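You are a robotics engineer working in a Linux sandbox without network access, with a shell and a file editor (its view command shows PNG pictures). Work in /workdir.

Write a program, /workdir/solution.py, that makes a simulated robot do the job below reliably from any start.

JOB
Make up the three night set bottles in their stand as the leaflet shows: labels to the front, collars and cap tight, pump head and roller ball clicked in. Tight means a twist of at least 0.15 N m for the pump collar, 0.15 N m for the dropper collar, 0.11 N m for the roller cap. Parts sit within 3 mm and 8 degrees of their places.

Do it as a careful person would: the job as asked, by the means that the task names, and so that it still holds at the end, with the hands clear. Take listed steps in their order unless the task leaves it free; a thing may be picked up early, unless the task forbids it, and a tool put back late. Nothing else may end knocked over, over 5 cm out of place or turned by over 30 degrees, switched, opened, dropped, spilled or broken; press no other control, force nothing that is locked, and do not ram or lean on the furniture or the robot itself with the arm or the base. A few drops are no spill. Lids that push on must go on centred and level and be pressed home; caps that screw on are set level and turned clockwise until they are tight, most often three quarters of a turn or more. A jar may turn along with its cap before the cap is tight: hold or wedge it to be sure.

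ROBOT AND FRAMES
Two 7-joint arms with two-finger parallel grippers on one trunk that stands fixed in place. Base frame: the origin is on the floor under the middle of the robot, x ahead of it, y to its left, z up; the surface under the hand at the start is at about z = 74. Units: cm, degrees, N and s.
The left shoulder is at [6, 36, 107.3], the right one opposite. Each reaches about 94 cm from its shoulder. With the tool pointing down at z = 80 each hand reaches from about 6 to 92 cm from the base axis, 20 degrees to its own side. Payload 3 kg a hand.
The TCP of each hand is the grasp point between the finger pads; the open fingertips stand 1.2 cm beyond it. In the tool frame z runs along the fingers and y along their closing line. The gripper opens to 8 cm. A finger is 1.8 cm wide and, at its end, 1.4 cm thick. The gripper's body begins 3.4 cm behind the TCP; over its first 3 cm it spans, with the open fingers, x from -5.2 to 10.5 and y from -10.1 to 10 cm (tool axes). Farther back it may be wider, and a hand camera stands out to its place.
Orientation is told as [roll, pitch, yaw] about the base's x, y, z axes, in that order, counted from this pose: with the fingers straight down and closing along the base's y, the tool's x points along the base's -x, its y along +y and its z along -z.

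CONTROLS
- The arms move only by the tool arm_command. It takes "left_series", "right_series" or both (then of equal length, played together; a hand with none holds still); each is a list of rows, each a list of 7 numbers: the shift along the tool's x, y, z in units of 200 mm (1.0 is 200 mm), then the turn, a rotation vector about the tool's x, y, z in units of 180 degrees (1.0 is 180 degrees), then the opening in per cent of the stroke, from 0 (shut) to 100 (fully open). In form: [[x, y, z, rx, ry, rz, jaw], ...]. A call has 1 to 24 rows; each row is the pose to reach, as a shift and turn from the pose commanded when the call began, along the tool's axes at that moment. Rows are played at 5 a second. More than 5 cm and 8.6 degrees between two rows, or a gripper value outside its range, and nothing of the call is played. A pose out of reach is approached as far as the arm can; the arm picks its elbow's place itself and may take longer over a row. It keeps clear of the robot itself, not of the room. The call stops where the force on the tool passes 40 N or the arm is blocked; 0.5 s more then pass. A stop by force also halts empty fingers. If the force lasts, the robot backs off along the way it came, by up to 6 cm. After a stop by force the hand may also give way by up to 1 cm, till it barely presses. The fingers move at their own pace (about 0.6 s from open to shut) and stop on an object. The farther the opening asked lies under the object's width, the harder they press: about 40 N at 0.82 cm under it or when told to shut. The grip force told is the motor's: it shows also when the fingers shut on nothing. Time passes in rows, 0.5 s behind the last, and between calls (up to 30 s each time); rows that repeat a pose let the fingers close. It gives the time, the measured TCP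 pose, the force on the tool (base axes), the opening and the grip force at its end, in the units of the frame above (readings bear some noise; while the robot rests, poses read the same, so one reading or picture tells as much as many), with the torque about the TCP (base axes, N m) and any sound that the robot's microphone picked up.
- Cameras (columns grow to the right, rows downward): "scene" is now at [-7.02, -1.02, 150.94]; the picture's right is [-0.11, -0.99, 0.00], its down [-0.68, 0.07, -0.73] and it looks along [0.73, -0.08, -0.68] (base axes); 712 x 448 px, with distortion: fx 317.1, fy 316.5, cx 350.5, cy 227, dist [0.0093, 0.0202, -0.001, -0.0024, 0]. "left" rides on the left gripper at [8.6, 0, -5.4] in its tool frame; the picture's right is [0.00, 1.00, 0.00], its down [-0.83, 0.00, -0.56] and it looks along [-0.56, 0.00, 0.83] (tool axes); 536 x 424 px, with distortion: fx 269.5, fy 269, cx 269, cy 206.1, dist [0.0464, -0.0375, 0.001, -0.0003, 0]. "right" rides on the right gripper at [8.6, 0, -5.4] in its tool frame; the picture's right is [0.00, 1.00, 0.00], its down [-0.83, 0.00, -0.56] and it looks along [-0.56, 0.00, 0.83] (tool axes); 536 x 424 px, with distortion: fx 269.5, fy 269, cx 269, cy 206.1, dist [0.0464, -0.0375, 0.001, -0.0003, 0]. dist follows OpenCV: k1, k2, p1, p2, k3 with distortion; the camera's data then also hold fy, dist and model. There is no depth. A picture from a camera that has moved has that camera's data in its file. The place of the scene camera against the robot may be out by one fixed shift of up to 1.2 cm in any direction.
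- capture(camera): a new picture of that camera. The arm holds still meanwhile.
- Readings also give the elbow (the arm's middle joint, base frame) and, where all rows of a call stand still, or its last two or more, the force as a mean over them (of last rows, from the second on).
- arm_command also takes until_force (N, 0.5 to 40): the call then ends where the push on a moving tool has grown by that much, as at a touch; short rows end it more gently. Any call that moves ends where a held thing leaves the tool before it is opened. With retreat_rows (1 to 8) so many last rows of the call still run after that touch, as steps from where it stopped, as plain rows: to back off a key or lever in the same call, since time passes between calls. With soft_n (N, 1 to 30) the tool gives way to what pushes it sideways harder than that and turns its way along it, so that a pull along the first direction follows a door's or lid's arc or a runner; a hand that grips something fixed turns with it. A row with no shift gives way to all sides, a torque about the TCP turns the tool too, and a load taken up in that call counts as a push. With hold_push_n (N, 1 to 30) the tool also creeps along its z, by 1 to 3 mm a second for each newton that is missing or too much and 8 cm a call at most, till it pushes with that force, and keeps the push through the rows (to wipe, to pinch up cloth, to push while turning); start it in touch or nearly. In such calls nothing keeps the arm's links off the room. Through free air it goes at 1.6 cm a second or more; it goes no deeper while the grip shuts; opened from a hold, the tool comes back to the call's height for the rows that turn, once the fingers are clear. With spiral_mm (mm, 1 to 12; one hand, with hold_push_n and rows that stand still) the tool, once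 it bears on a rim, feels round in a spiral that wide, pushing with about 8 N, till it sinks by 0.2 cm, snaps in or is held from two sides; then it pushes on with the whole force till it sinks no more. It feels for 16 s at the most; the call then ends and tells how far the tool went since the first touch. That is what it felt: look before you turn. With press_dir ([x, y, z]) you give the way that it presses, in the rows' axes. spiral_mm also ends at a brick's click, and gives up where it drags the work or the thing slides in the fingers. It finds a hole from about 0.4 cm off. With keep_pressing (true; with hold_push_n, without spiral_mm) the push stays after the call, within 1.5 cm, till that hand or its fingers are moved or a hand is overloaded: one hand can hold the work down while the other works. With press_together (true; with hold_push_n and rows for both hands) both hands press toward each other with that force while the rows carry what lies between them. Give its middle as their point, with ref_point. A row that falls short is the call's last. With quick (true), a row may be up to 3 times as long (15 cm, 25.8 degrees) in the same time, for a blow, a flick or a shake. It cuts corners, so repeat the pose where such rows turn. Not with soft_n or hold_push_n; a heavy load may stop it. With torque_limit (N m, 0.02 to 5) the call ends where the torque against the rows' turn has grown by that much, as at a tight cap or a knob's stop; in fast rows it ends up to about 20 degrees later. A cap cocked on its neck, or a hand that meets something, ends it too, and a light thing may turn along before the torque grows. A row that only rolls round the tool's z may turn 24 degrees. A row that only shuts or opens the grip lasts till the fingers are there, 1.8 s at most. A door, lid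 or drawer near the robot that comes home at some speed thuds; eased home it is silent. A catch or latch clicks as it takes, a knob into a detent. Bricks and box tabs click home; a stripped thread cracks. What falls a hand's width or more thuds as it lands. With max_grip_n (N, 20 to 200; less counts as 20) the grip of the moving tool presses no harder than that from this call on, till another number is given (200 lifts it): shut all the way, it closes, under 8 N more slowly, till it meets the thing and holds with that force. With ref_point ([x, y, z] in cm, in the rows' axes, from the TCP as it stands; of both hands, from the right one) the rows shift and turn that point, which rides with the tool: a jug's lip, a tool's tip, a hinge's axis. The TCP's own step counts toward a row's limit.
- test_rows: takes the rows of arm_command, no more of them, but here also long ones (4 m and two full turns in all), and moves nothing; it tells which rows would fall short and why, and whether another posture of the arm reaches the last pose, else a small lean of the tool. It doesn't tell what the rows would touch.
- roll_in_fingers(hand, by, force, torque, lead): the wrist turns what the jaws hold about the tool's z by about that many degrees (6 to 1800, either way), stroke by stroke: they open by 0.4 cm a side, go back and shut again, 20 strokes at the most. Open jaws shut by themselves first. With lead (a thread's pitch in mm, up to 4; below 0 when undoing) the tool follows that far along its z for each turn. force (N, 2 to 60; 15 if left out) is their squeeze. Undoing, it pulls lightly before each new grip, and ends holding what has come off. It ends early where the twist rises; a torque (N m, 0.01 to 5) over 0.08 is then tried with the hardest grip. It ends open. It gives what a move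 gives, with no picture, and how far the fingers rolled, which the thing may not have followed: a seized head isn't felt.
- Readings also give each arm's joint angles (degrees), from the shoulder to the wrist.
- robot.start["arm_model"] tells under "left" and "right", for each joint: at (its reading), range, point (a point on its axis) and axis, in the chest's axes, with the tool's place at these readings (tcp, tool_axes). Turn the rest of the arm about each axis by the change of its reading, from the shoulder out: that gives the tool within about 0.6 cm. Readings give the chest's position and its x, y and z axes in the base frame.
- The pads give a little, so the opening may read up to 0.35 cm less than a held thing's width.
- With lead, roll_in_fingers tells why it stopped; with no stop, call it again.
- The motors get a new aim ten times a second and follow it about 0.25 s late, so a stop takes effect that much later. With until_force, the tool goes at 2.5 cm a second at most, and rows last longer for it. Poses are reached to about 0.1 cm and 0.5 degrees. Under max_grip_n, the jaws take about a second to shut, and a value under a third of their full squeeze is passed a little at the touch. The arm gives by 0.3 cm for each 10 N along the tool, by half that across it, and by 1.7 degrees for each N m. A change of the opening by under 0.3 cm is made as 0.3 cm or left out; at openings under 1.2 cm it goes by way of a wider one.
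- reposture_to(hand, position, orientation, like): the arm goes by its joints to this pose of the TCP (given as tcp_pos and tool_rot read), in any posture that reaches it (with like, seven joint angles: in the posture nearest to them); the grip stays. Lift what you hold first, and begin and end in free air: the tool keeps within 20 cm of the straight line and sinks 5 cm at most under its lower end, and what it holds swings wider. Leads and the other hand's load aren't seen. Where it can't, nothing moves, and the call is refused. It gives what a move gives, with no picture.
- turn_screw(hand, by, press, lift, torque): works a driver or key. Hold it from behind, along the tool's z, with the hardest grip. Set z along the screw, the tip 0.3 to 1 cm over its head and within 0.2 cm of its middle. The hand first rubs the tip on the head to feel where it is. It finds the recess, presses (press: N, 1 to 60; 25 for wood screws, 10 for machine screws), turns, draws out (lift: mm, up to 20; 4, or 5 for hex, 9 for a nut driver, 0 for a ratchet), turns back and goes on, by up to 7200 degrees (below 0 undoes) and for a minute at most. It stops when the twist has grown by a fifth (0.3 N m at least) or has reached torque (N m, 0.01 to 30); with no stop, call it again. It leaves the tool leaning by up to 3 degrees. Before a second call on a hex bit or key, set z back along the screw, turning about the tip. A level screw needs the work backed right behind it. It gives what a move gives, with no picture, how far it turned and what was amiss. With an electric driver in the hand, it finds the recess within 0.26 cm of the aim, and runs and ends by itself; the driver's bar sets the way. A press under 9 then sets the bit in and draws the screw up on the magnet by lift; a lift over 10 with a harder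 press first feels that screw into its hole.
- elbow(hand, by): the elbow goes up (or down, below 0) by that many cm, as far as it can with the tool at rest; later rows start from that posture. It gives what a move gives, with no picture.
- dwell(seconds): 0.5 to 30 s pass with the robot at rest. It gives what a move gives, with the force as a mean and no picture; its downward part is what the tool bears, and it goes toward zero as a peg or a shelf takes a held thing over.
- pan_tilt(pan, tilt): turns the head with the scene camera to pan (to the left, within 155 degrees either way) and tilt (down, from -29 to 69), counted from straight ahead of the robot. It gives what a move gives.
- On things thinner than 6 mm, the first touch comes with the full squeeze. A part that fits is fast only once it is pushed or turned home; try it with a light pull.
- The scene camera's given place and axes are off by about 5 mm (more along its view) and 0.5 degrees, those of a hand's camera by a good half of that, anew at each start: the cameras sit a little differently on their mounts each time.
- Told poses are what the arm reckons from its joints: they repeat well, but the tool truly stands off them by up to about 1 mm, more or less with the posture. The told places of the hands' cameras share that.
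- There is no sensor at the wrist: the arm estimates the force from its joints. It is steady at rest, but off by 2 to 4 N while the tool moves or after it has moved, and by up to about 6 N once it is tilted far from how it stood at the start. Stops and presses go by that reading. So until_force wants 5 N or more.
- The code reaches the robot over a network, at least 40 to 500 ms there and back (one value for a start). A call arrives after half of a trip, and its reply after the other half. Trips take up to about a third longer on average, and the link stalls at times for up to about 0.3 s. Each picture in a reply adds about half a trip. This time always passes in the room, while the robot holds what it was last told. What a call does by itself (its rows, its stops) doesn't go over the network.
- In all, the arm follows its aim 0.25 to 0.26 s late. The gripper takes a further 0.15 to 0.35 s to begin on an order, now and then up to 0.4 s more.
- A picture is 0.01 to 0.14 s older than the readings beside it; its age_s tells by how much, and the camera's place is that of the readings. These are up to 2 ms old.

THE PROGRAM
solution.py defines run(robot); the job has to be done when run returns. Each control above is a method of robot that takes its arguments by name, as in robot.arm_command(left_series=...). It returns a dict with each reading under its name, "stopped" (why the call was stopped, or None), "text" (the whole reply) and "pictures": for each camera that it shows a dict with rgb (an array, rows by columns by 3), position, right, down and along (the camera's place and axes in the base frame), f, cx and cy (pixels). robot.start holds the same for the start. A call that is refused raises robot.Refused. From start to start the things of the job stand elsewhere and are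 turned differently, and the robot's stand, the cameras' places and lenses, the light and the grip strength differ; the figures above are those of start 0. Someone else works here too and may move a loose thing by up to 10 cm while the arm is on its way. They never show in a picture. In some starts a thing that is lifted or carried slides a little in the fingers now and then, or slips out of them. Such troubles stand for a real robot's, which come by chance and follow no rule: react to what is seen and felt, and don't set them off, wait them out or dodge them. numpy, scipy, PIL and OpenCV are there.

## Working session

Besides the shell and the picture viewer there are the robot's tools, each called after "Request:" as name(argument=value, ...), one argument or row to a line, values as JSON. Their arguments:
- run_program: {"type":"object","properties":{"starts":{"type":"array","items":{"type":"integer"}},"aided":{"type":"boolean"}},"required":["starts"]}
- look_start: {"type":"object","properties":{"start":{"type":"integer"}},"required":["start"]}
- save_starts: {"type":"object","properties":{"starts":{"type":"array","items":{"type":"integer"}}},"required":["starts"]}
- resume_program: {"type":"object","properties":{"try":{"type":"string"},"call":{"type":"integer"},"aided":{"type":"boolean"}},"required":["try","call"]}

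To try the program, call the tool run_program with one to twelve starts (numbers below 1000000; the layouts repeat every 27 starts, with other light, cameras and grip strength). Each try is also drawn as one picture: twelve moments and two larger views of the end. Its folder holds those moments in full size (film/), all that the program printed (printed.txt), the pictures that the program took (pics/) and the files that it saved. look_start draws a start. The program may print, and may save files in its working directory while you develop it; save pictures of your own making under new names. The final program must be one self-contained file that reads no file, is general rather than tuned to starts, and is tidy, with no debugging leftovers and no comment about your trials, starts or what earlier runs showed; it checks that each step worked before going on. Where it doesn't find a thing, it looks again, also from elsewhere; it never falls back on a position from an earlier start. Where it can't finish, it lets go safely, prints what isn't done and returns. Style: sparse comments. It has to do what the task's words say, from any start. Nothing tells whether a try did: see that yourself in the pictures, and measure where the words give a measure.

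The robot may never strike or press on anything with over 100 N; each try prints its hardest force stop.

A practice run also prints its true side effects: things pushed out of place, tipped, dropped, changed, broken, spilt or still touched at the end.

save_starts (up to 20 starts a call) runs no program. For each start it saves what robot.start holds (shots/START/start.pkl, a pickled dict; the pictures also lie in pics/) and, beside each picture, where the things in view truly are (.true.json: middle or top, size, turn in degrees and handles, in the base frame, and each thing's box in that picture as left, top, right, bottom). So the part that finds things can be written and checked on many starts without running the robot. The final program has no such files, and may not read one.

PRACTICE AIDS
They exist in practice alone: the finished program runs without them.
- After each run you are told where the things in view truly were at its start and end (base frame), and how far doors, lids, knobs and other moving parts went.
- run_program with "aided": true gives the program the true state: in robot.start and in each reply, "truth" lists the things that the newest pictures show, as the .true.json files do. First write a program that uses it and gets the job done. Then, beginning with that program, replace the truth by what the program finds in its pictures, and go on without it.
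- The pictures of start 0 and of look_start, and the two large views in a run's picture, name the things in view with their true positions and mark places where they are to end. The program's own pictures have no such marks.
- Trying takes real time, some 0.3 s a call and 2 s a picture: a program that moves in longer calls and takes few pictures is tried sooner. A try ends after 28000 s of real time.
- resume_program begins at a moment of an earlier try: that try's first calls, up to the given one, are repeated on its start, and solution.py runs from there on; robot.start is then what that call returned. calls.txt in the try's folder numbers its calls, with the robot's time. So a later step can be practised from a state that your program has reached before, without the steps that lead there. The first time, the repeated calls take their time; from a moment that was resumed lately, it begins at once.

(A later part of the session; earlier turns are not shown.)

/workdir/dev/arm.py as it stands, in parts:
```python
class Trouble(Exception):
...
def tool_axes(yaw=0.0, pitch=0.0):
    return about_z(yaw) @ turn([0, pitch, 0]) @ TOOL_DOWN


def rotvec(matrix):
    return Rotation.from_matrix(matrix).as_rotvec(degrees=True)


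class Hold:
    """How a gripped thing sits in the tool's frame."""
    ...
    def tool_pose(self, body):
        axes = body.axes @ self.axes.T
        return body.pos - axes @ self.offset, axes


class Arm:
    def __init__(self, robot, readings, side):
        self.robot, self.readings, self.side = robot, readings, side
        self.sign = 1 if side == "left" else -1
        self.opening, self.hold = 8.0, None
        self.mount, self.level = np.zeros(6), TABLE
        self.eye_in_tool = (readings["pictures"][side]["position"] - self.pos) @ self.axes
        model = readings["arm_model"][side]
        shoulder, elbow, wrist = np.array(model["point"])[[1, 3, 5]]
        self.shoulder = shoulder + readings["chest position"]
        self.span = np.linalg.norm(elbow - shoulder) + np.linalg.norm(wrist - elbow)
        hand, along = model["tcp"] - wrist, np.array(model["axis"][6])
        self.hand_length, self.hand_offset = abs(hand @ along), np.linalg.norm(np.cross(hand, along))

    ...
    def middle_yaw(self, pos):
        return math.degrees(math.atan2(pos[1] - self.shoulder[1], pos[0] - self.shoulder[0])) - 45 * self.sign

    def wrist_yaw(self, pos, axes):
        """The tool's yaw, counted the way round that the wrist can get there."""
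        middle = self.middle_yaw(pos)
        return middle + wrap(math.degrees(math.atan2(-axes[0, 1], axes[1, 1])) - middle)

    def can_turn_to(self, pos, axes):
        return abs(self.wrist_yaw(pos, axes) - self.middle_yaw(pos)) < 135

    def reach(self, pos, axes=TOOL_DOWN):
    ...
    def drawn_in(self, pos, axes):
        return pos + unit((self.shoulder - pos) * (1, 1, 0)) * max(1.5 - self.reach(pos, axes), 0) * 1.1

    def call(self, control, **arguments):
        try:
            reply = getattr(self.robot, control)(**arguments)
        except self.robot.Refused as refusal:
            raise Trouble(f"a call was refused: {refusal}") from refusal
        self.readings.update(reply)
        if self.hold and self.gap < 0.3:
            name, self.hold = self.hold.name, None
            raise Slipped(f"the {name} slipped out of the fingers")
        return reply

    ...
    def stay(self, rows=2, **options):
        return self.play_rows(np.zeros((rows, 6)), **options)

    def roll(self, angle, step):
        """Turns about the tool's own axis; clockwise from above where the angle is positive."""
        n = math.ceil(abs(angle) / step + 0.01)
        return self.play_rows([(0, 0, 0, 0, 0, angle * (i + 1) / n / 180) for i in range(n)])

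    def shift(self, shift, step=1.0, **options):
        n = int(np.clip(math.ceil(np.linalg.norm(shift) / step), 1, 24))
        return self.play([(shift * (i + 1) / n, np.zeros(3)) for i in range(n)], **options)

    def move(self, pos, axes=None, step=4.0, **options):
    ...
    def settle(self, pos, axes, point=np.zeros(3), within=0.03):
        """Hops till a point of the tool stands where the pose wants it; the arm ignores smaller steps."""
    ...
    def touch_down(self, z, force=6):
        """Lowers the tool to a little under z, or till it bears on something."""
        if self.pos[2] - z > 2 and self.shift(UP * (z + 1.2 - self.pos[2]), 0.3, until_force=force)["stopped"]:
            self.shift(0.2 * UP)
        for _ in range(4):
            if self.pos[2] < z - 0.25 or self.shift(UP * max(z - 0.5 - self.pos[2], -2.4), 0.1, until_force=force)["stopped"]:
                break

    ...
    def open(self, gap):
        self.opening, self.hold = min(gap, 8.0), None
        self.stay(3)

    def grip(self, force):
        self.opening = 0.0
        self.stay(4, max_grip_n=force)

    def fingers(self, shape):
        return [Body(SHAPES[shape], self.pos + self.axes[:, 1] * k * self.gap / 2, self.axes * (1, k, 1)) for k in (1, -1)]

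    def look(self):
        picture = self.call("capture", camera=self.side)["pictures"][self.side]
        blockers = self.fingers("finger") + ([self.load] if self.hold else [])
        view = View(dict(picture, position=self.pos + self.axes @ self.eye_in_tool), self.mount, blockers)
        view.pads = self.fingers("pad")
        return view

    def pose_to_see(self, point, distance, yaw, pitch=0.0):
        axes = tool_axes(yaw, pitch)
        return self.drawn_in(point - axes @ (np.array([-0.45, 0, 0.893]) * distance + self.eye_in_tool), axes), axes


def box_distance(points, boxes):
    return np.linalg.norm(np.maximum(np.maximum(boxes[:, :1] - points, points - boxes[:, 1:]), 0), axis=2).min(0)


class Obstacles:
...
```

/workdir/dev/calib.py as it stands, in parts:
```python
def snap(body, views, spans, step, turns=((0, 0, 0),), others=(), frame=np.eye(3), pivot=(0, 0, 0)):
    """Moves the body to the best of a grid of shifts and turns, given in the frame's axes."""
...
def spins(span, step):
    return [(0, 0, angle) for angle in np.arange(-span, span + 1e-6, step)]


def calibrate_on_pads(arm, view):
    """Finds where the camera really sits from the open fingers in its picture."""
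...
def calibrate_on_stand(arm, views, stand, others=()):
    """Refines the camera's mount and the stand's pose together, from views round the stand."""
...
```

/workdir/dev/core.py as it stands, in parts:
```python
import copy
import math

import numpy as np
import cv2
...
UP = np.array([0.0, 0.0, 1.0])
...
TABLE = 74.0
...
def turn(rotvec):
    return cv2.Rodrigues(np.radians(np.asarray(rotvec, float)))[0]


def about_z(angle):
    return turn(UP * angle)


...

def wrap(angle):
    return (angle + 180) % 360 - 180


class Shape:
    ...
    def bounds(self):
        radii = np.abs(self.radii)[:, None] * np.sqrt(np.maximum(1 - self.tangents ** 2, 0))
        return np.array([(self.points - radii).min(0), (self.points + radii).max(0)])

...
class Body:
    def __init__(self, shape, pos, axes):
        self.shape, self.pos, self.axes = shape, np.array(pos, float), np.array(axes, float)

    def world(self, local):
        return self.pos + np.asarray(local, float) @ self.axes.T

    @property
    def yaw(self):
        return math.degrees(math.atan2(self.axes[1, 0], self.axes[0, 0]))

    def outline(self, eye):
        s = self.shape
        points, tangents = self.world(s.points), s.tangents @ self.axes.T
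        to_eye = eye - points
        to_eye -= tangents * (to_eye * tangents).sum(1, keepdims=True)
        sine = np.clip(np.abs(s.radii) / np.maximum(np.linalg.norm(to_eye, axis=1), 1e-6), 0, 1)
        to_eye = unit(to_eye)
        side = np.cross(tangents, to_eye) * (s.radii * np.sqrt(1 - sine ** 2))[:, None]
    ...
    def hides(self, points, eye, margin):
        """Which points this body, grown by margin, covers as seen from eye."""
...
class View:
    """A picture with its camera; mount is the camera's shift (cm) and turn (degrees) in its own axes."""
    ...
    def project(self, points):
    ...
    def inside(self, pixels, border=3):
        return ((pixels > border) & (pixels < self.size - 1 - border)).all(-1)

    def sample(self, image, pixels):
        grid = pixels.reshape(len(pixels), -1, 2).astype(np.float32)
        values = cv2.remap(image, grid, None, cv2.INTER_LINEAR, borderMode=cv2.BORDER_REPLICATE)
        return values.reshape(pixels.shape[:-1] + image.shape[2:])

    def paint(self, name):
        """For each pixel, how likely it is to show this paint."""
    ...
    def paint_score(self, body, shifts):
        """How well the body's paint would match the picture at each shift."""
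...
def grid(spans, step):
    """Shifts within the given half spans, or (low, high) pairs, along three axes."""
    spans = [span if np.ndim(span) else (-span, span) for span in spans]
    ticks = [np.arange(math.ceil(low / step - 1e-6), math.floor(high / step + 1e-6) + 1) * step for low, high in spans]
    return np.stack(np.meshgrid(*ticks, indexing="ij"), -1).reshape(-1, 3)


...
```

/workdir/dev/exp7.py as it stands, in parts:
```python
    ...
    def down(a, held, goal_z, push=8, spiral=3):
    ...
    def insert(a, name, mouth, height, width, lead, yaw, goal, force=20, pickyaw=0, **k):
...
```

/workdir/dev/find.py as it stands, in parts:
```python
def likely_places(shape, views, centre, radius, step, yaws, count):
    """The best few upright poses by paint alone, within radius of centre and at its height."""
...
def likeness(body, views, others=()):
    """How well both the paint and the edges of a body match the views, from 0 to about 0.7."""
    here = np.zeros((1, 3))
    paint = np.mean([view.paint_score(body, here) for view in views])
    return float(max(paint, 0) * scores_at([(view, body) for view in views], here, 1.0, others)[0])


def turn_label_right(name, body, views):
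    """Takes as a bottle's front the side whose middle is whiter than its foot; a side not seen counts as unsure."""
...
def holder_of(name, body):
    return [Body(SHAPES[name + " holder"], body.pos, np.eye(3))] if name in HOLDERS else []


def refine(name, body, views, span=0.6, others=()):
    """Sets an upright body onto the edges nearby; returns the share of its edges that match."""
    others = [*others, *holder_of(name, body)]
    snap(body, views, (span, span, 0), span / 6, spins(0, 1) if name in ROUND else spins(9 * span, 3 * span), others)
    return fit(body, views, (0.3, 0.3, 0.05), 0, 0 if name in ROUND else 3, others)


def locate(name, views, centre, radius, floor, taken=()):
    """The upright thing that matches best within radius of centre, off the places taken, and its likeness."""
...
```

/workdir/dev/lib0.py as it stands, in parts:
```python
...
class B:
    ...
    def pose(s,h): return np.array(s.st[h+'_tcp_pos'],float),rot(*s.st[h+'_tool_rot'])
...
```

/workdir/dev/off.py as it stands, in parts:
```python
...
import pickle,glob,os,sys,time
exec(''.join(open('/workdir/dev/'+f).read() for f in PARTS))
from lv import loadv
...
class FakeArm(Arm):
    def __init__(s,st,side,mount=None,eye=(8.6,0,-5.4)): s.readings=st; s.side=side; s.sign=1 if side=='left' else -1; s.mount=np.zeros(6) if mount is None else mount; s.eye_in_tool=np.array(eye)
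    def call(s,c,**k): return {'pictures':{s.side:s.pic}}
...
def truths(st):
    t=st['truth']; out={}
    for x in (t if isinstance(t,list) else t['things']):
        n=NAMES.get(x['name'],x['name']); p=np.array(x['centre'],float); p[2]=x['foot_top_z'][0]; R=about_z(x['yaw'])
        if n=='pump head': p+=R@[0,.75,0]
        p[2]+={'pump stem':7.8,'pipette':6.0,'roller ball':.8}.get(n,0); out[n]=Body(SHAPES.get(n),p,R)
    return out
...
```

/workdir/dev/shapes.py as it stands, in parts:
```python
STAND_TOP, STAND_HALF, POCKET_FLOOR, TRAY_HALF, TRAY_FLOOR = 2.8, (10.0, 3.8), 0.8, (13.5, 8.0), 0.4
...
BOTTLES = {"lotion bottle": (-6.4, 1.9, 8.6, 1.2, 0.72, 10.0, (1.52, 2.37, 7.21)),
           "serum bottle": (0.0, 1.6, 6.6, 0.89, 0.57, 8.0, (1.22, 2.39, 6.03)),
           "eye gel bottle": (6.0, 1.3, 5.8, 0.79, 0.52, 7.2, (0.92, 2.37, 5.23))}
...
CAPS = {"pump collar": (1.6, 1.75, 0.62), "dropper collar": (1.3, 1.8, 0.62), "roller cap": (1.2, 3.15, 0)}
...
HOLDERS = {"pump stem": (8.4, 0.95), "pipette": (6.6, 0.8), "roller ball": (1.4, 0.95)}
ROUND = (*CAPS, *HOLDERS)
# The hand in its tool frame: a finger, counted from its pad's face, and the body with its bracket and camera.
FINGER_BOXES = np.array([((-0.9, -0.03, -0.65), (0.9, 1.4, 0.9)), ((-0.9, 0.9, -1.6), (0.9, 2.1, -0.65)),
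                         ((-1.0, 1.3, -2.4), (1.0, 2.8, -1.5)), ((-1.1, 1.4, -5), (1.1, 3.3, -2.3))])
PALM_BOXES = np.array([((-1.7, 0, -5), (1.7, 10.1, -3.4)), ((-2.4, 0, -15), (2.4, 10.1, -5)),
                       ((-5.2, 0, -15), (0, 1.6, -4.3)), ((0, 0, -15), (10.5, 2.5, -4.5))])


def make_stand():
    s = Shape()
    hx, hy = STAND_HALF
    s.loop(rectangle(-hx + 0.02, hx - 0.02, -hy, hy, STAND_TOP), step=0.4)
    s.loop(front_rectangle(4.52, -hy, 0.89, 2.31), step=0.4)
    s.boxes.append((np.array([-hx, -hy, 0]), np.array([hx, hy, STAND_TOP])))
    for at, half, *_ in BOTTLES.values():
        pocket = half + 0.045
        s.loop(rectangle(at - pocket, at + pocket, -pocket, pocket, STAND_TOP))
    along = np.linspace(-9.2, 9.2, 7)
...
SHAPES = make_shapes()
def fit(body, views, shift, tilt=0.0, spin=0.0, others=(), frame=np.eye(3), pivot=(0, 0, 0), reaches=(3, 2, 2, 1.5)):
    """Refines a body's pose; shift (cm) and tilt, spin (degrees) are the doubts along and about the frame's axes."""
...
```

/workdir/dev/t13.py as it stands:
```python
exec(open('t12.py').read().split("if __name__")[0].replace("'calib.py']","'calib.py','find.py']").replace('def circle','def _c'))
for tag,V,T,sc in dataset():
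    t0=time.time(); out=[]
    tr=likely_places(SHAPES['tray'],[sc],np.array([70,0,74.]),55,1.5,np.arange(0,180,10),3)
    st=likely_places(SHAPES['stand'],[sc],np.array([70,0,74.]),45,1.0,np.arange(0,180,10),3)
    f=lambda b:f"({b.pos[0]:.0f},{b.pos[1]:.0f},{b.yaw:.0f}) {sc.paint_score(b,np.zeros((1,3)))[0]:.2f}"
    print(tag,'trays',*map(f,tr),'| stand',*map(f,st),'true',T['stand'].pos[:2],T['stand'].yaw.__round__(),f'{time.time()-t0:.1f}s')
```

```bash
cd /workdir/dev; cat t12.py; cat t16.py | head -40; cat mont.py
```

```text
PARTS=['core.py','shapes.py','arm.py','calib.py']
exec(open('off.py').read())
import re
def dataset():
    for run in sorted(glob.glob('/workdir/runs/051_start*')):
        ns=sorted(int(f[-8:-4]) for f in glob.glob(run+'/v*.pkl')); tag=run.split('/')[-1]
        m={l.split()[2]:np.array(l.split('[')[2].split(']')[0].split(),float) for l in open(run+'/log.txt') if 'CALIB' in l}
        V={'right':[getview(tag,n,m['right']) for n in ns[1:7]],'left':[getview(tag,n,m['left']) for n in ns[7:13]]}
        T={}
        for v in V['left']+V['right']: T.update(truths(v.arm.readings))
        p=loadv(run,ns[0])[0]
        yield tag,V,T,View(p,np.zeros(6))
def circle(r,z,n=8): a=np.arange(n)*2*np.pi/n; return np.c_[r*np.cos(a),r*np.sin(a),np.full(n,z)]
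if __name__=='__main__':
    P={n:np.vstack([circle(b[1]*1.1,b[2]-.1)[1::2],circle((b[3]+b[4])/2,b[5]-.1,4)]) for n,b in BOTTLES.items()}
    P.update({'pump collar':circle(1.1,1.7),'dropper collar':circle(.95,1.75),'roller cap':circle(.7,3.15),'pump head':circle(.5,1.7),'pump stem':np.vstack([circle(.8,.2),[[0,0,z] for z in (.6,1,1.4,2)]]),'pipette':np.array([[0,0,z] for z in (.5,1,1.5,2,2.5,2.8)]),'roller ball':np.vstack([circle(.55,.85),[[0,0,1.2]]]),
      'stand':np.array([[x,y,2.8] for x in (-9,-3,3,9) for y in (-3,0,3)]),'left serum tray':np.array([[x,y,.4] for x in (-11,-4,0,4,11) for y in (-6.5,0)]),'right serum tray':np.array([[x,y,.4] for x in (-11,-4,0,4,11) for y in (-6.5,0)])})
    S={n:[] for n in P}; S['table']=[]
    for tag,V,T,sc in dataset():
        out=[]
        for side in V:
            for v in V[side][:3]:
                lg=np.log(cv2.GaussianBlur(v.rgb.astype(np.float32),(0,0),.8)+6)
                f=np.dstack([lg[...,0]-lg[...,1],lg[...,2]-lg[...,1],lg[...,1]])
                tan=(f[...,0]>0)&(f[...,0]<.35)&(f[...,1]<-.17)&(f[...,1]>-.6)&(f[...,2]>np.log(70))
                ref=np.median(f[tan],0); out.append(ref); f=f-ref
                S['table']+=list(f[tan][::997])
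                for n in P:
                    if n in T and (T[n].pos[1]>T['stand'].pos[1])==(side=='left') or n=='stand':
                        px=v.project(T[n].world(P[n])); ok=v.inside(px)
                        if ok.any(): S[n]+=list(v.sample(f.astype(np.float32),px[ok][:,None])[:,0])
        print(tag,np.array(out)[[0,3]].round(2).tolist())
    for n,s in S.items():
        s=np.array(s); print(f'{n:18}',len(s),' | '.join(' '.join(f'{x:5.2f}' for x in np.percentile(s[:,k],[5,25,50,75,95])) for k in range(3)))
exec(open('t13.py').read().split("for tag,V")[0])
P={'left':['lotion bottle','eye gel bottle','pump stem','pump collar','pump head'],'right':['serum bottle','pipette','dropper collar','roller ball','roller cap']}
import collections
R=collections.defaultdict(list)
for tag,V,T,sc in dataset():
    t0=time.time()
    tr=sorted(likely_places(SHAPES['tray'],[sc],np.array([70,0,74.]),55,1.5,np.arange(0,180,10),2),key=lambda b:-b.pos[1])
    st=likely_places(SHAPES['stand'],[sc],np.array([70,0,74.]),45,1.0,np.arange(0,180,10),1)[0]
    for side,t in zip(('left','right'),tr):
        vs=V[side][:3]; other='right' if side=='left' else 'left'
        b,s=locate('stand',V[side][3:4],st.pos,6,lambda p:74); R['stand'].append((*(b.pos-T['stand'].pos),wrap(b.yaw-T['stand'].yaw),s,0))
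        b,s=locate('tray',vs,t.pos,6,lambda p:74); tt=T.get(side+' serum tray')
        if tt: R['tray'].append((*(b.pos-tt.pos),wrap(2*(b.yaw-tt.yaw))/2,s,0))
        for n in P[side]:
            b,s=locate(n,vs,t.pos,24,lambda p:74.4)
            if b is None: print(tag,n,'none'); continue
            b2,s2=locate(n,V[other][:3],tr[other=='right'].pos,22,lambda p:74.4)
            R[n].append((*(b.pos-T[n].pos),0 if n in ROUND else wrap(b.yaw-T[n].yaw),s,s2))
    print(tag,f'{time.time()-t0:.1f}s',end=' ')
print()
for n,r in R.items():
    r=np.array(r); print(f'{n:15} maxerr',np.abs(r[:,:4]).max(0).round(2),'score',np.sort(r[:,4]).round(2)[[0,1,len(r)//2,-1]],'false',np.sort(r[:,5]).round(2)[[len(r)//2,-2,-1]])
import sys,cv2,numpy as np
def mont(files,out,cols=3,scale=1.0,crop=None,gamma=1.0):
    ims=[]
    for f in files:
        im=cv2.imread(f) if isinstance(f,str) else f
        if crop: im=im[crop[1]:crop[3],crop[0]:crop[2]]
        if gamma!=1: im=(255*(im/255.)**gamma).astype(np.uint8)
        im=cv2.resize(im,None,fx=scale,fy=scale,interpolation=cv2.INTER_CUBIC)
        if isinstance(f,str): cv2.putText(im,f.split('/')[-1][:-4],(4,14),0,0.5,(0,255,255),1)
        ims.append(im)
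    h=max(i.shape[0] for i in ims); w=max(i.shape[1] for i in ims)
    W=np.zeros((h*((len(ims)+cols-1)//cols),w*cols,3),np.uint8)
    for k,i in enumerate(ims): W[k//cols*h:k//cols*h+i.shape[0],k%cols*w:k%cols*w+i.shape[1]]=i
    cv2.imwrite(out,W)
if __name__=='__main__':
    import argparse
    a=argparse.ArgumentParser(); a.add_argument('f',nargs='+'); a.add_argument('-o',default='/workdir/m.png'); a.add_argument('-c',type=int,default=3); a.add_argument('-s',type=float,default=1); a.add_argument('-g',type=float,default=1); a.add_argument('--crop',type=int,nargs=4)
    a=a.parse_args(); mont(a.f,a.o,a.c,a.s,a.crop,a.g)
```

```bash
cd /workdir/dev; python3 - <<'E'
import re
s=open('core.py').read()
s=s.replace("import copy\nimport math\n","import copy\nimport math\nfrom collections import namedtuple\n")
s=s.replace('''    @property
    def yaw(self):
        return math.degrees(math.atan2(self.axes[1, 0], self.axes[0, 0]))
''','''    def moved(self, shift=0.0, spin=0.0):
        return Body(self.shape, self.pos + shift, self.axes @ about_z(spin))

    @property
    def yaw(self):
        return math.degrees(math.atan2(self.axes[1, 0], self.axes[0, 0]))

    @property
    def tilt(self):
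        return math.degrees(math.acos(min(self.axes[2, 2], 1)))
''')
s=s.replace('''def wrap(angle):
''','''def apart(a, b):
    return math.hypot(a[0] - b[0], a[1] - b[1])


def wrap(angle):
''')
open('core.py','w').write(s)
s=open('arm.py').read()
s=s.replace("self.opening, self.hold = 8.0, None\n","self.opening, self.hold, self.sounds = 8.0, None, \"\"\n")
s=s.replace("        self.readings.update(reply)\n","        self.readings.update(reply)\n        self.sounds += str(reply.get(\"heard\") or \"\")\n")
s=s.replace('''    def can_turn_to(self, pos, axes):
        return abs(self.wrist_yaw(pos, axes) - self.middle_yaw(pos)) < 135
''','''    def wrist_room(self, pos, axes):
        return 145 - abs(self.wrist_yaw(pos, axes) - self.middle_yaw(pos))
''')
open('arm.py','w').write(s)
s=open('shapes.py').read()
s=s.replace('''ROUND = (*CAPS, *HOLDERS)
''','''ROUND = (*CAPS, *HOLDERS)
# In the leaflet's order: what each part goes on and how high it sits there, how far over that seat it meets it and
# a light touch leaves it, and the height, width and force of the grip on it.
Part = namedtuple("Part", "base seat entry rest grip width force")
PARTS = {"stand": Part(None, 0.0, 0.3, 0.0, 2.4, 2.8, 40),
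         "lotion bottle": Part("stand", POCKET_FLOOR, 2.0, 0.0, 7.2, 3.8, 30),
         "serum bottle": Part("stand", POCKET_FLOOR, 2.0, 0.0, 5.9, 3.2, 30),
         "eye gel bottle": Part("stand", POCKET_FLOOR, 2.0, 0.0, 5.0, 2.6, 30),
         "pump stem": Part("lotion bottle", 10.0, 7.8, 0.9, 1.5, 1.2, 30),
         "pump collar": Part("pump stem", -1.25, 1.2, 0.0, 1.4, 3.2, 30),
         "pump head": Part("pump stem", 1.5, 1.1, 0.45, 1.4, 1.8, 40),
         "pipette": Part("serum bottle", 8.0, 6.0, 0.0, 1.6, 1.2, 30),
         "dropper collar": Part("serum bottle", 6.75, 2.95, 0.75, 1.6, 2.6, 30),
         "roller ball": Part("eye gel bottle", 7.2, 0.8, 0.1, 1.32, 1.5, 40),
         "roller cap": Part("eye gel bottle", 6.0, 1.2, 0.7, 2.0, 2.4, 30)}
STAND_WALL = -3.05
''')
open('shapes.py','w').write(s)
s=open('off.py').read()
s=s.replace("for f in PARTS))","for f in FILES))").replace("s.readings=st;","s.hold=None; s.readings=st;")
open('off.py','w').write(s)
s=open('t12.py').read()
s=s.replace("PARTS=['core.py','shapes.py','arm.py','calib.py']","FILES=['core.py','shapes.py','arm.py','calib.py','find.py','bench.py','job.py']")
open('t12.py','w').write(s)
E
cat > bench.py <<'E'


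FOUND = 0.27
TRAYS = ("left tray", "right tray")
SEARCH_ORDER = (*BOTTLES, *CAPS, *HOLDERS, "pump head")


def bottle_of(name):
    return name if name in BOTTLES else bottle_of(PARTS[name].base)


def grips_on(name):
    """The ways to hold a thing from above: from each side that suits the fingers, upright or leaning."""
    sides = (90, 180, 270, 0) if name in BOTTLES else (90,) if name in ROUND else (90, 270)
    for pitch in (0, -12, 12, -24, 24):
        point = np.array([STAND_WALL * (name == "stand"), 0, PARTS[name].grip + 0.016 * abs(pitch)])
        for side in sides:
            yield Hold(name, Body(SHAPES[name], np.zeros(3), np.eye(3)), point, tool_axes(side, pitch))


class Bench:
    """Knows what stands where on the table, and takes the hands round it."""

    def __init__(self, robot):
        readings = dict(robot.start)
        self.arms = [Arm(robot, readings, side) for side in ("left", "right")]
        self.things, self.scores, self.last_seen, self.mounted = {}, {}, {}, []

    @property
    def stand(self):
        return self.things["stand"]

    @property
    def assembly(self):
        return [self.things[name] for name in ("stand", *self.mounted)]

    def tray_under(self, pos):
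        for name in TRAYS:
            if (np.abs((pos - self.things[name].pos) @ self.things[name].axes)[:2] < TRAY_HALF).all():
                return name
        return None

    def place_of(self, name):
        part = PARTS[name]
        at = BOTTLES[name][0] if name in BOTTLES else 0
        return Body(SHAPES[name], self.things[part.base].world((at, 0, part.seat)), self.stand.axes)

    def follow(self, name, body):
        """Notes a new pose of the stand or a tray; what it carries goes along."""
        old = self.things[name]
        riders = self.mounted if name == "stand" else [other for other, thing in self.things.items()
                                                       if other.endswith("holder") and self.tray_under(thing.pos) == name]
        motion = body.axes @ old.axes.T
        for thing in map(self.things.get, riders):
            thing.pos, thing.axes = body.pos + motion @ (thing.pos - old.pos), motion @ thing.axes
        self.things[name] = body

    def obstacles(self, arm, but=None, at=None):
        """All things but the one named, the one held and those that stand in line with the point at."""
        skipped = (but, arm.hold and arm.hold.name)
        return Obstacles([body for name, body in self.things.items() if name not in skipped
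                          and (at is None or name in ("stand", *TRAYS) or apart(body.pos, at) > 1.5)], arm.level + TRAY_FLOOR)

    def travel(self, arm, pos, axes):
        """Up, across as low as is clear of things, and down."""
        obstacles, start, start_axes = self.obstacles(arm), arm.pos, arm.axes
        swing = arm.wrist_yaw(pos, axes) - arm.yaw
        lean = rotvec(about_z(-swing) @ axes @ start_axes.T)
        steps = np.linspace(0, 1, 2 + int(apart(pos, start) + abs(swing) / 5))
        for height in np.arange(min(start[2], pos[2]), 108):
            first, last = (np.r_[p[:2], max(p[2], height)] for p in (start, pos))
            if all(obstacles.room(first + (last - first) * t, about_z(swing * t) @ turn(lean * t) @ start_axes,
                                  max(arm.gap, arm.opening), arm.hold) > (2.0 if arm.hold else 1.2) for t in steps):
                break
        if height > start[2]:
            arm.move(arm.drawn_in(first, start_axes), step=3)
        if height > pos[2]:
            arm.move(arm.drawn_in(last, axes), axes)
        arm.move(pos, axes, 3)

    def park(self, arm):
        home = np.array([46, 46 * arm.sign, 102])
        if np.linalg.norm(arm.pos - home) > 2:
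            self.travel(arm, home, tool_axes())

    def give_way_to(self, arm):
        self.park(self.arms[arm.side == "left"])

    def see(self, arm, point, distance, yaw, pitch=0.0):
        obstacles = self.obstacles(arm)
        for farther in range(0, 20, 2):
            pos, axes = arm.pose_to_see(point, distance + farther, yaw, pitch)
            if obstacles.room(pos, axes, max(arm.gap, arm.opening), arm.hold) > 2:
                break
        self.travel(arm, pos, axes)
        return arm.look()

    def best_turn(self, arm, hold, body, rise):
        """How much room and reach the hand has with the body held so, and the body at the turn where that is most."""
        obstacles = self.obstacles(arm, hold.name, body.pos)

        def ease(turned):
            pos, axes = hold.tool_pose(turned)
            reach = min(arm.reach(pos, axes), arm.reach(pos + rise * UP, axes))
            room = obstacles.room(pos, axes, PARTS[hold.name].width + 1.4)
            return min(room, reach / 2, arm.wrist_room(pos, axes) / 20, 1.2) - abs(arm.wrist_yaw(pos, axes)) / 1000

        turns = [body.moved(spin=spin) for spin in (range(0, 360, 15) if hold.name in ROUND else [0])]
        return max(((ease(turned), turned) for turned in turns), key=lambda option: option[0])

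    def plan_grip(self, arm, name, goal):
        """The grip that suits both the thing's place and its goal: its ease, and the tool's pose."""
        options = []
        for hold in grips_on(name):
            ease, body = self.best_turn(arm, hold, self.things[name], 1 - SHAPES[name].bounds()[0, 2])
            ease = min(ease, self.best_turn(arm, hold, goal, PARTS[name].entry + 3)[0])
            pos, axes = hold.tool_pose(body)
            options.append((ease - abs(axes[2, 0]), pos, axes))
        return max(options, key=lambda option: option[0])

    def survey(self):
        for arm in self.arms:
            self.park(arm)
        self.find_in_scene()
        for arm, tray in zip(self.arms[::-1], TRAYS[::-1]):
            self.give_way_to(arm)
            centre = self.things[tray].pos
            views = self.views_round(arm, centre)
            calibrate_on_pads(arm, views[0])
            self.calibrate(arm)
            for view in views:
                view.mount(arm.mount)
            self.find_things(arm, centre, views)

    def find_in_scene(self):
        arm, middle, yaws = self.arms[0], np.array([70, 0, TABLE]), range(0, 180, 10)
        for pan in (None, 0, 20, -20):
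            if pan is not None:
                arm.call("pan_tilt", pan=pan, tilt=47)
            view = View(arm.call("capture", camera="scene")["pictures"]["scene"], np.zeros(6))
            trays = likely_places(SHAPES["tray"], [view], middle, 55, 1.5, yaws, 2)
            bodies = sorted(trays, key=lambda tray: -tray.pos[1]) + likely_places(SHAPES["stand"], [view], middle, 45, 1.0, yaws, 1)
            if len(bodies) == 3 and all(view.paint_score(body, np.zeros((1, 3))) > 0.35 for body in bodies):
                self.things.update(zip((*TRAYS, "stand"), bodies))
                return
        raise Trouble("the stand and the trays aren't in sight")

    def find_stand(self, arm):
        for distance, aside in ((26, 0), (36, 0), (36, 12), (36, -12)):
            view = self.see(arm, self.stand.pos + (0, aside, STAND_TOP), distance, 0)
            body, score = locate("stand", [view], self.stand.pos, 18, lambda _: arm.level)
            if score > FOUND:
                self.follow("stand", body)
                return view
        raise Trouble("the stand isn't in sight")

    def calibrate(self, arm):
        first = arm.mount
        for _ in range(3):
            views, top = [self.find_stand(arm)], self.stand.world((0, 0, STAND_TOP))
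            views += [self.see(arm, top, 20, yaw * arm.sign, pitch) for yaw, pitch in ((-75, 0), (40, -15))]
            if calibrate_on_stand(arm, views, self.stand) > 0.55:
                arm.level = self.stand.pos[2]
                return
            arm.mount = first
        raise Trouble(f"the {arm.side} camera can't be calibrated")

    def views_round(self, arm, centre):
        return [self.see(arm, centre + (0, aside * arm.sign, 1), distance, yaw * arm.sign)
                for aside, distance, yaw in ((-5, 34, 0), (0, 28, 50), (0, 28, -50))]

    def find_things(self, arm, centre, views):
        """Finds anew the trays and the loose parts that these views show."""
        for name in TRAYS:
            old = self.things[name]
            if apart(old.pos, centre) < 17:
                body, score = locate("tray", views, old.pos, 13, lambda _: arm.level)
                if score > FOUND:
                    self.follow(name, body.moved(spin=180 * (abs(wrap(body.yaw - old.yaw)) > 90)))
        loose = [name for name in SEARCH_ORDER if name not in self.mounted]
        for name in loose:
            if name in self.things and apart(self.things[name].pos, centre) < 14:
                self.lose(name)
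        for name in loose:
            taken = [body.pos for other, body in self.things.items() if other in SEARCH_ORDER and other != name]
            body, score = locate(name, views, centre, 20, lambda pos: arm.level + TRAY_FLOOR * bool(self.tray_under(pos)), taken)
            if score > (self.scores[name] if name in self.things else FOUND):
                self.things[name], self.scores[name] = body, score
                self.things.update({name + " holder": holder for holder in holder_of(name, body)})

    def lose(self, name):
        self.last_seen[name] = self.things.pop(name).pos
        if name in self.mounted:
            self.mounted.remove(name)

    def search(self, name):
        """Looks for a part where it was last, then all over the working place."""
        spots = [self.things[other].pos + (ahead, 0, 0) for ahead in (0, -12) for other in (*TRAYS, "stand")]
        if name in self.last_seen:
            spots.sort(key=lambda spot: apart(spot, self.last_seen[name]))
            spots.insert(0, np.r_[self.last_seen[name][:2], TABLE])
        for spot in spots:
            arm = max(self.arms, key=lambda arm: arm.reach(spot))
            self.give_way_to(arm)
            self.find_things(arm, spot, self.views_round(arm, spot))
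            if name in self.things:
                return
        raise Trouble(f"the {name} can't be found")

    def still_there(self, name, views):
        """Whether the views show the thing about where it was; its pose is left as it is."""
        body = self.things[name]
        others = self.assembly if name == "stand" else holder_of(name, body)
        return fit(body.moved(), views, 0.1, 0, 1, [other for other in others if other is not body]) > 0.35

    def measure(self, arm, name):
        """Measures a loose thing from close by; one that isn't there is marked as lost."""
        body = self.things[name]
        point = body.world((0, 0, PARTS[name].grip))
        views = [self.see(arm, point, 16, yaw * arm.sign) for yaw in (-45, 15)]
        refine(name, body, views)
        if likeness(body, views, holder_of(name, body)) < FOUND:
            self.lose(name)
            raise Trouble(f"the {name} is no longer where it was")

    def track_stand(self, views, pivot=(0, 0, 0), span=3):
        stand, riders = self.stand.moved(), self.assembly[1:]
        snap(stand, views, (0.4, 0.4, 0), 0.1, spins(span, 1.5), riders, pivot=pivot)
        if fit(stand, views, (0.3, 0.3, 0.05), 0, 2, riders) < 0.4:
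            return False
        self.follow("stand", stand)
        return True

    def inspect(self, arm, name):
        """Measures the stand at a part's place, and the bottle there with what is on it."""
        bottle = bottle_of(name)
        at, *_, height, _ = BOTTLES[bottle]
        for _ in range(3):
            point = self.stand.world((at, 0, height if bottle in self.mounted else STAND_TOP))
            views = [self.see(arm, point, 16, self.stand.yaw + 90 + 4 * at + aside * arm.sign) for aside in (-32, 32)]
            if self.track_stand(views):
                for other in self.mounted:
                    if bottle_of(other) == bottle:
                        fit(self.things[other], views, 0.08, 1, 1, self.assembly, reaches=(4, 3, 2, 2, 1.5))
                return views
            self.find_stand(arm)
        raise Trouble("the stand can't be measured")

    def place_for_stand(self, view):
        """The nearest pose on bare table where the stand faces the robot and both arms reach its pockets."""
        trays = [self.things[name] for name in TRAYS]
        outline = np.vstack([tray.world(tray.shape.points) for tray in trays])
        yaw = self.stand.yaw if abs(wrap(self.stand.yaw + 90)) < 30 else -90
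        footprint, wood = grid((STAND_HALF[0] + 2, STAND_HALF[1] + 2.3, 0), 1), cv2.blur(view.paint("wood"), (7, 7))

        def free(body):
            if box_distance((outline - body.pos) @ body.axes, body.shape.bounds()[None]).min() < 1.2:
                return False
            points = body.world(footprint)
            pixels = view.project(points)
            covered = np.any([thing.hides(points, view.eye, 0.8) for thing in (self.stand, *trays, *view.blockers)], 0)
            return np.mean(covered | view.inside(pixels) & (view.sample(wood, pixels[:, None])[:, 0] > 0.3)) > 0.97

        bodies = [Body(self.stand.shape, self.stand.pos + shift, about_z(yaw)) for shift in grid(((-18, 2), 12, 0), 1)]
        bodies.sort(key=lambda body: apart(body.pos, self.stand.pos) / 10 - min(self.reach_round(body), 4))
        return next(filter(free, bodies), None)

    def reach_round(self, stand):
        left, right = self.arms
        return min(arm.reach(stand.world((BOTTLES[name][0], 0, 10))) for arm, name in
                   ((left, "lotion bottle"), (left, "eye gel bottle"), (right, "serum bottle")))
E
cat > job.py <<'E'


# height of the grip over the seat and its force while turning: the fingers slip on a tight thread before it can strip
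TURNING = {"pump collar": (2.0, 20), "dropper collar": (2.3, 23), "roller cap": (2.6, 24)}
CLICKING = ("pump head", "roller ball")


class Job(Bench):
    def __init__(self, robot):
        super().__init__(robot)
        self.taken_from = None

    def attempt(self, step, *arguments):
        for tries_left in reversed(range(6)):
            try:
                return step(*arguments)
            except Trouble as trouble:
                print(trouble)
                self.let_go()
                if not tries_left:
                    raise

    def let_go(self):
        """Puts a held thing back where it came from, and lifts the hands off the work."""
        for arm in self.arms:
            try:
                arm.ease()
                if arm.hold:
                    self.lift(arm)
                    self.hover(arm, self.taken_from)
                    self.lower(arm, self.taken_from, 0.0)
            except Trouble as trouble:
                print(trouble)
            self.release(arm)

    def choose_arm(self, name, goal):
        pos = self.things[name].pos
        arm = max(self.arms, key=lambda arm: (self.plan_grip(arm, name, goal)[0] > 0, arm.reach(pos)))
        self.give_way_to(arm)
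        return arm

    def close_on(self, arm, name, pos, axes):
        part, body = PARTS[name], self.things[name]
        arm.opening = part.width + 1.4
        self.travel(arm, np.r_[pos[:2], body.pos[2] + body.shape.bounds()[1, 2] + 2.6], axes)
        if not self.still_there(name, [arm.look()]):
            raise Trouble(f"the {name} has moved")
        arm.move(pos + 0.3 * UP, axes, 1.0, until_force=10)
        arm.settle(pos, axes, within=0.05)
        arm.grip(part.force)
        if not -0.4 < arm.gap - part.width < 0.2:
            raise Trouble(f"the grip missed the {name}")
        arm.hold = Hold(name, body, arm.pos, arm.axes)

    def pick(self, arm, name, goal):
        ease, pos, axes = self.plan_grip(arm, name, goal)
        if ease < -0.4:
            raise Trouble(f"the {name} is out of reach")
        self.close_on(arm, name, pos, axes)
        self.taken_from = arm.load
        self.lift(arm)

    def lift(self, arm):
        arm.move(arm.pos + UP * (1 - arm.load.shape.bounds()[0, 2]), step=1.5)

    def check_load(self, arm, view):
        """Notes it if the held thing has slid in the fingers, and tells whether it has."""
        body, frame = arm.load, tool_axes(arm.yaw)
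        pivot = (arm.pos - body.pos) @ body.axes
        snap(body, [view], (0, 0, (-0.3, 1.8)), 0.06, [(0, angle, 0) for angle in (-6, -3, 0, 3, 6)], frame=frame, pivot=pivot)
        fit(body, [view], (0.03, 0.03, 0.2), (0.3, 3), 0.3, frame=frame, pivot=pivot)
        slid = abs(body.world(pivot)[2] - arm.pos[2]) > 0.25
        if slid:
            arm.hold = Hold(arm.hold.name, body, arm.pos, arm.axes)
        return slid

    def hover(self, arm, goal):
        """Brings the held thing over its goal; returns the view from there."""
        rise = PARTS[arm.hold.name].entry + 3
        goal = self.best_turn(arm, arm.hold, goal, rise)[1]
        self.travel(arm, *arm.hold.tool_pose(goal.moved(rise * UP)))
        view = arm.look()
        self.check_load(arm, view)
        return view

    def lower(self, arm, goal, rest):
        """Sets the held thing down on its goal, feeling round for the way in where it catches."""
        name = arm.hold.name
        if name in ROUND:
            goal = goal.moved(spin=arm.load.yaw - goal.yaw)
        height, tip = PARTS[name].entry, min(SHAPES[name].bounds()[0, 2], 0)
        for k in range(14):
            pos, axes = arm.hold.tool_pose(goal)
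            start = pos + about_z(137.5 * k) @ (0.055 * math.sqrt(k), 0, height + 0.25)
            arm.move(start + 0.25 * UP, axes, 1.0)
            arm.settle(start, axes, arm.hold.offset + arm.hold.axes @ (tip * UP))
            arm.touch_down(pos[2], 14 if name == "pump head" else 6)
            if arm.pos[2] - pos[2] > rest + 0.25:
                self.check_load(arm, arm.look())
            if name in BOTTLES and arm.load.pos[2] - goal.pos[2] > 0.25:
                arm.stay(2, hold_push_n=8, spiral_mm=3, press_dir=list(-arm.axes[2]))
                arm.ease()
                arm.touch_down(arm.hold.tool_pose(goal)[0][2])
            height = arm.load.pos[2] - goal.pos[2]
            if height < rest + 0.25:
                return
        raise Trouble(f"the {name} doesn't go in")

    def release(self, arm):
        """Opens a little, and rises clear of what was between the fingers."""
        if arm.hold:
            name, load = arm.hold.name, arm.load
            if name == "stand":
                self.follow(name, Body(load.shape, np.r_[load.pos[:2], arm.level], about_z(load.yaw)))
            else:
                self.things[name] = load
        if arm.opening == 0:
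            arm.ease()
            arm.open(arm.gap + 1.0)
            arm.shift(3 * UP)

    def bring_stand_near(self):
        """Moves the empty stand if the arms can't work on it upright where it is."""
        if self.reach_round(self.stand) > 2.5 and abs(wrap(self.stand.yaw + 90)) < 30:
            return
        arm = self.choose_arm("stand", self.stand)
        self.find_stand(arm)
        goal = self.place_for_stand(self.see(arm, self.stand.pos - (10, 0, 0), 34, 0))
        if goal is None:
            raise Trouble("there is no free place for the stand")
        arm = self.choose_arm("stand", goal)
        self.inspect(arm, "serum bottle")
        goal.pos[2] = arm.level
        self.pick(arm, "stand", goal)
        self.hover(arm, goal)
        self.lower(arm, goal, 0.0)
        self.release(arm)
        self.find_stand(arm)
        if apart(self.stand.pos, goal.pos) > 1.5:
            raise Trouble("the stand isn't where it was to go")

    def fit_part(self, name):
        if name not in self.things:
            self.search(name)
        arm = self.choose_arm(name, self.place_of(name))
        if name not in self.mounted:
            self.mount(arm, name)
        if name == "pump collar":
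            self.start_thread(arm)
        if name in TURNING:
            self.screw(arm, name)
        elif not self.sits(arm, name, PARTS[name].rest * (name == "pump stem")):
            self.mounted.remove(name)
            raise Trouble(f"the {name} doesn't sit right")

    def mount(self, arm, name):
        self.inspect(arm, name)
        self.measure(arm, name)
        self.pick(arm, name, self.place_of(name))
        while not self.still_there("stand", [self.hover(arm, self.place_of(name))]):
            self.inspect(arm, name)
            self.hover(arm, self.place_of(name))
            break
        arm.sounds = ""
        self.lower(arm, self.place_of(name), PARTS[name].rest)
        if name in CLICKING:
            self.click_in(arm, name)
        self.release(arm)
        self.mounted.append(name)

    def click_in(self, arm, name):
        for force in (22, 30, 38, 40):
            if "snap" not in arm.sounds:
                arm.shift(-2.4 * UP, 0.1, until_force=force)
                arm.ease()
        if "snap" not in arm.sounds:
            raise Trouble(f"the {name} doesn't click in")

    def sits(self, arm, name, proud=0.0):
        """Looks whether a part sits in its place, level and the right way round."""
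        views, body = self.inspect(arm, name), self.things[name]
        snap(body, views, (0.2, 0.2, (-0.6, 1.5)), 0.1, others=self.assembly)
        share = fit(body, views, 0.1, 2, 0 if name in ROUND else 3, self.assembly)
        if name in BOTTLES:
            turn_label_right(name, body, views)
        place = self.place_of(name)
        return (share > 0.3 and apart(body.pos, place.pos) < 0.3 and -0.3 < body.pos[2] - place.pos[2] < proud + 0.3
                and body.tilt < 8 and (name in ROUND or abs(wrap(body.yaw - place.yaw)) < 8))

    def bottle_rose(self, arm, lift):
        bottle, view = self.things["lotion bottle"], arm.look()
        others = [self.stand] + [self.things[name].moved(lift * UP) for name in ("pump stem", "pump collar")]
        scores = [fit(bottle.moved(rise * UP), [view], 0.1, 1, 1, others) for rise in (0, lift)]
        return scores[1] > scores[0]

    def start_thread(self, arm):
        """The stem sits too tight for the collar to reach its thread; let fall together, they sink far enough now and then."""
        for k in range(80):
            stem = self.things["pump stem"]
            pos, axes = stem.world((0, 0, 1.95)), tool_axes(self.stand.yaw + 90)
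            arm.opening = 2.4
            if k == 0:
                self.travel(arm, pos + 2.5 * UP, axes)
            arm.move(pos + 0.3 * UP, axes, 1.5)
            arm.settle(pos, axes, within=0.08)
            arm.grip(40)
            if not 0.95 < arm.gap < 1.28:
                self.release(arm)
                self.level_collar(arm)
                continue
            arm.move(pos + 1.2 * UP, axes, 0.5)
            if self.bottle_rose(arm, arm.pos[2] - pos[2]):
                arm.touch_down(pos[2])
                self.release(arm)
                return
            top = self.things["lotion bottle"].world((0, 0.08, 12.85 + DROPS[k % len(DROPS)]))
            arm.move(top + 0.3 * UP, axes, 1.0)
            arm.settle(top, axes, within=0.05)
            arm.open(2.4)
            self.after_drop(arm)
        raise Trouble("the pump collar doesn't find its thread")

    def after_drop(self, arm):
        view, collar = arm.look(), self.place_of("pump collar")
        snap(collar, [view], (0, 0, (-0.3, 1.5)), 0.06, others=self.assembly[:-1])
        fit(collar, [view], (0.05, 0.05, 0.2), 5, 0, self.assembly[:-1])
        if collar.tilt > 7 or collar.pos[2] > self.place_of("pump collar").pos[2] + 0.3:
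            self.level_collar(arm)

    def level_collar(self, arm):
        pos = self.things["lotion bottle"].world((0, 0, 11.4))
        for yaw in (-45 * arm.sign, 45 * arm.sign):
            arm.opening, axes = 5.0, tool_axes(self.stand.yaw + 90 + yaw)
            self.travel(arm, pos + 4 * UP, axes)
            arm.move(pos, axes, 1.0, until_force=10)
            arm.grip(30)
            arm.touch_down(pos[2] - 0.5)
            self.release(arm)

    def sweep(self, arm, name, pos):
        """The yaws between which the hand can turn a cap without meeting the other bottles."""
        obstacles, runs = self.obstacles(arm, at=pos), [[]]
        for yaw in arm.middle_yaw(pos) + np.arange(-135, 136, 5):
            if obstacles.room(pos - 0.4 * UP, tool_axes(yaw), PARTS[name].width + 1.0) > 0.35:
                runs[-1].append(yaw)
            else:
                runs.append([])
        run = max(runs, key=len)
        if len(run) < 9:
            raise Trouble(f"there is no room to turn the {name}")
        yaws = sorted(run, key=abs)[:31]
        return max(yaws), min(yaws)

    def screw(self, arm, name):
        """Turns a cap stroke by stroke, bearing down so that the stand stays, till the twist stays high and the cap is down."""
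        (height, force), bottle, twists = TURNING[name], bottle_of(name), []
        self.inspect(arm, name)
        for stroke in range(30):
            pos = self.things[bottle].world((0, 0, BOTTLES[bottle][5] - 1.25 + height))
            first, last = self.sweep(arm, name, pos)
            arm.opening = PARTS[name].width + 1.0
            if arm.pos[2] > pos[2] + 1:
                self.travel(arm, pos + 4.5 * UP, tool_axes(first))
                arm.move(pos + 0.3 * UP, tool_axes(first), 1.0, until_force=10)
            else:
                arm.roll(arm.yaw - first, 20)
            arm.settle(pos, tool_axes(first), within=0.04)
            arm.grip(force)
            if not -0.4 < arm.gap - PARTS[name].width < 0.2:
                raise Trouble(f"the grip missed the {name}")
            arm.shift(-0.6 * UP, 0.3)
            tight = False
            while arm.yaw > last + 5 and not tight:
                arm.roll(min(12, arm.yaw - last), 7)
                twists.append(arm.twist)
                tight = len(twists) > 6 and np.mean(twists[-6:]) > 0.25
            arm.ease()
            arm.open(PARTS[name].width + 1.0)
            if not self.track_stand([arm.look()], (BOTTLES[bottle][0], 0, 0), 60 if tight or max(twists[-3:]) > 0.2 else 3):
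                self.inspect(arm, name)
            if tight:
                self.things[name] = self.place_of(name)
                if self.sits(arm, name):
                    return
                twists = []
        raise Trouble(f"the {name} doesn't get tight")


DROPS = (3.0, 4.25, 5.5, 3.5, 4.75, 6.0, 4.0, 5.25, 3.25, 4.5, 5.75, 3.75, 5.0)


def run(robot):
    job = Job(robot)
    open_steps = list(PARTS)[1:]
    try:
        job.attempt(job.survey)
        job.attempt(job.bring_stand_near)
        while open_steps:
            job.attempt(job.fit_part, open_steps[0])
            open_steps.pop(0)
    except Trouble:
        print("Not done:", ", ".join(open_steps))
    for arm in job.arms:
        try:
            job.park(arm)
        except Trouble as trouble:
            print(trouble)
E
./build.sh core.py shapes.py arm.py calib.py find.py bench.py job.py && wc -l ../solution.py
```

```text
1375 ../solution.py
```

```bash
cd /workdir/dev; cat > t18.py <<'E'
FILES=['core.py','shapes.py','arm.py','calib.py','find.py','bench.py','job.py']
exec(open('off.py').read())
import json
def layout(n):
    T={}
    for c in ('scene','left','right'):
        j=json.load(open(f'/workdir/shots/{n}/pics/000_{c}.true.json')); T.update(truths({'truth':j}))
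    return T
ref={}
for n in range(27):
    T=layout(n)
    for k in SEARCH_ORDER:
        t='left serum tray' if k in('lotion bottle','eye gel bottle','pump stem','pump collar','pump head') else 'right serum tray'
        if k in T and t in T: ref.setdefault(k,(t,(T[k].pos-T[t].pos)@T[t].axes,T[t].axes.T@T[k].axes))
class R: pass
def bench(n):
    r=R(); r.start=pickle.load(open(f'/workdir/shots/{n}/start.pkl','rb')); j=Job(r); T=layout(n)
    for k,(t,p,A) in ref.items():
        if k not in T: T[k]=Body(SHAPES[k],T[t].world(p),T[t].axes@A)
        j.things[k]=T[k]; j.things.update({k+' holder':h for h in holder_of(k,T[k])})
    j.things['stand']=T['stand']
    for s in('left','right'): t=T[s+' serum tray']; j.things[s+' tray']=Body(SHAPES['tray'],t.pos,t.axes)
    j.give_way_to=lambda a:None
    return j
def pose(a,p,A): return f"{a.wrist_yaw(p,A):.0f}/{math.degrees(math.asin(A[2,0])):.0f}"
if __name__=='__main__':
  for n in range(27):
    t0=time.time(); j=bench(n); s=j.stand; out=[f"{n} {s.pos[:2]} {j.reach_round(s):.1f}"]
    edge=(j.things['left tray'].pos[0]+j.things['right tray'].pos[0])/2-19
    if j.reach_round(s)<2.5 or abs(wrap(s.yaw+90))>30:
        class V:
            eye=np.array([0,0,1e4]); blockers=[]
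            def paint(s,n): return np.ones((9,9),np.float32)
            def project(s,p): return p[:,:2]
            def inside(s,px): return px[:,0]>edge
            def sample(s,im,px): return np.ones(px.shape[:2])
        g=j.place_for_stand(V()); a=j.choose_arm('stand',g); e,p,A=j.plan_grip(a,'stand',g)
        out.append(f"-> {g.pos[:2]-s.pos[:2]} {j.reach_round(g):.1f} {a.side[0]} {e:.1f} {pose(a,p,A)}"); j.follow('stand',g)
    for k in list(PARTS)[1:]:
        g=j.place_of(k); a=j.choose_arm(k,g); e,p,A=j.plan_grip(a,k,g); h=Hold(k,j.things[k],p,A)
        q,B=h.tool_pose(j.best_turn(a,h,g,PARTS[k].entry+3)[1])
        out.append(f"|{a.side[0]}{e:.1f} {pose(a,p,A)}>{a.wrist_yaw(q,B):.0f}")
        j.things[k]=g; j.mounted.append(k)
        if k in TURNING:
            b=bottle_of(k); f,l=j.sweep(a,k,j.things[b].world((0,0,BOTTLES[b][5]-1.25+TURNING[k][0]))); out.append(f"S{f-l:.0f}")
    print(*out)
  print(time.time()-t0)
E
python3 t18.py
```

```text
Traceback (most recent call last):
  File "/workdir/dev/t18.py", line 45, in <module>
    b=bottle_of(k); f,l=j.sweep(a,k,j.things[b].world((0,0,BOTTLES[b][5]-1.25+TURNING[k][0]))); out.append(f"S{f-l:.0f}")
                        ~~~~~~~^^^^^^^^^^^^^^^^^^^^^^^^^^^^^^^^^^^^^^^^^^^^^^^^^^^^^^^^^^^^^^^
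  File "<string>", line 1318, in sweep
Trouble: there is no room to turn the dropper collar
```

```bash
cd /workdir/dev; cat > t19.py <<'E'
exec(open('t18.py').read().split("if __name__")[0])
j=bench(3); a=j.arms[1]
for k in list(PARTS)[1:9]:
    j.things[k]=j.place_of(k); j.mounted.append(k)
pos=j.things['serum bottle'].world((0,0,8-1.25+2.3)); print(pos)
ob=j.obstacles(a,at=pos)
print([(y,round(ob.room(pos-.4*UP,tool_axes(y),3.6),2)) for y in range(-60,210,10)])
for n,b in j.things.items():
    print(n,b.pos,round(Obstacles([b],74.4).room(pos-.4*UP,tool_axes(86),3.6),2))
E
python3 t19.py
```

```text
[72.9   4.2  83.85]
[(-60, np.float64(-0.05)), (-50, np.float64(0.08)), (-40, np.float64(0.57)), (-30, np.float64(-0.21)), (-20, np.float64(-0.84)), (-10, np.float64(-0.9)), (0, np.float64(-0.9)), (10, np.float64(-0.9)), (20, np.float64(-0.31)), (30, np.float64(-0.08)), (40, np.float64(0.51)), (50, np.float64(1.26)), (60, np.float64(0.43)), (70, np.float64(0.07)), (80, np.float64(0.26)), (90, np.float64(0.28)), (100, np.float64(0.11)), (110, np.float64(0.29)), (120, np.float64(0.84)), (130, np.float64(1.21)), (140, np.float64(0.57)), (150, np.float64(-0.21)), (160, np.float64(-0.84)), (170, np.float64(-0.9)), (180, np.float64(-0.9)), (190, np.float64(-0.9)), (200, np.float64(-0.31))]
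lotion bottle [73.346 10.584 74.8  ] 2.14
serum bottle [72.9  4.2 74.8] 0.88
eye gel bottle [72.481 -1.785 74.8  ] 3.0
pump collar [73.346 10.584 83.55 ] 1.24
dropper collar [72.9   4.2  81.55] 0.47
roller cap [ 75.2 -24.5  74.4] 3.0
pump stem [73.346 10.584 84.8  ] 0.98
pump stem holder [76.5 41.  82.4] 3.0
pipette [72.9  4.2 82.8] 0.86
pipette holder [ 79.5 -31.5  80.6] 3.0
roller ball [ 72.6 -32.3  75.4] 3.0
roller ball holder [ 72.6 -32.3  75.4] 3.0
pump head [73.346 10.584 86.3  ] 0.3
stand [72.9  4.2 74. ] 3.0
left tray [73.  31.5 74. ] 3.0
right tray [ 75.  -22.5  74. ] 3.0
```

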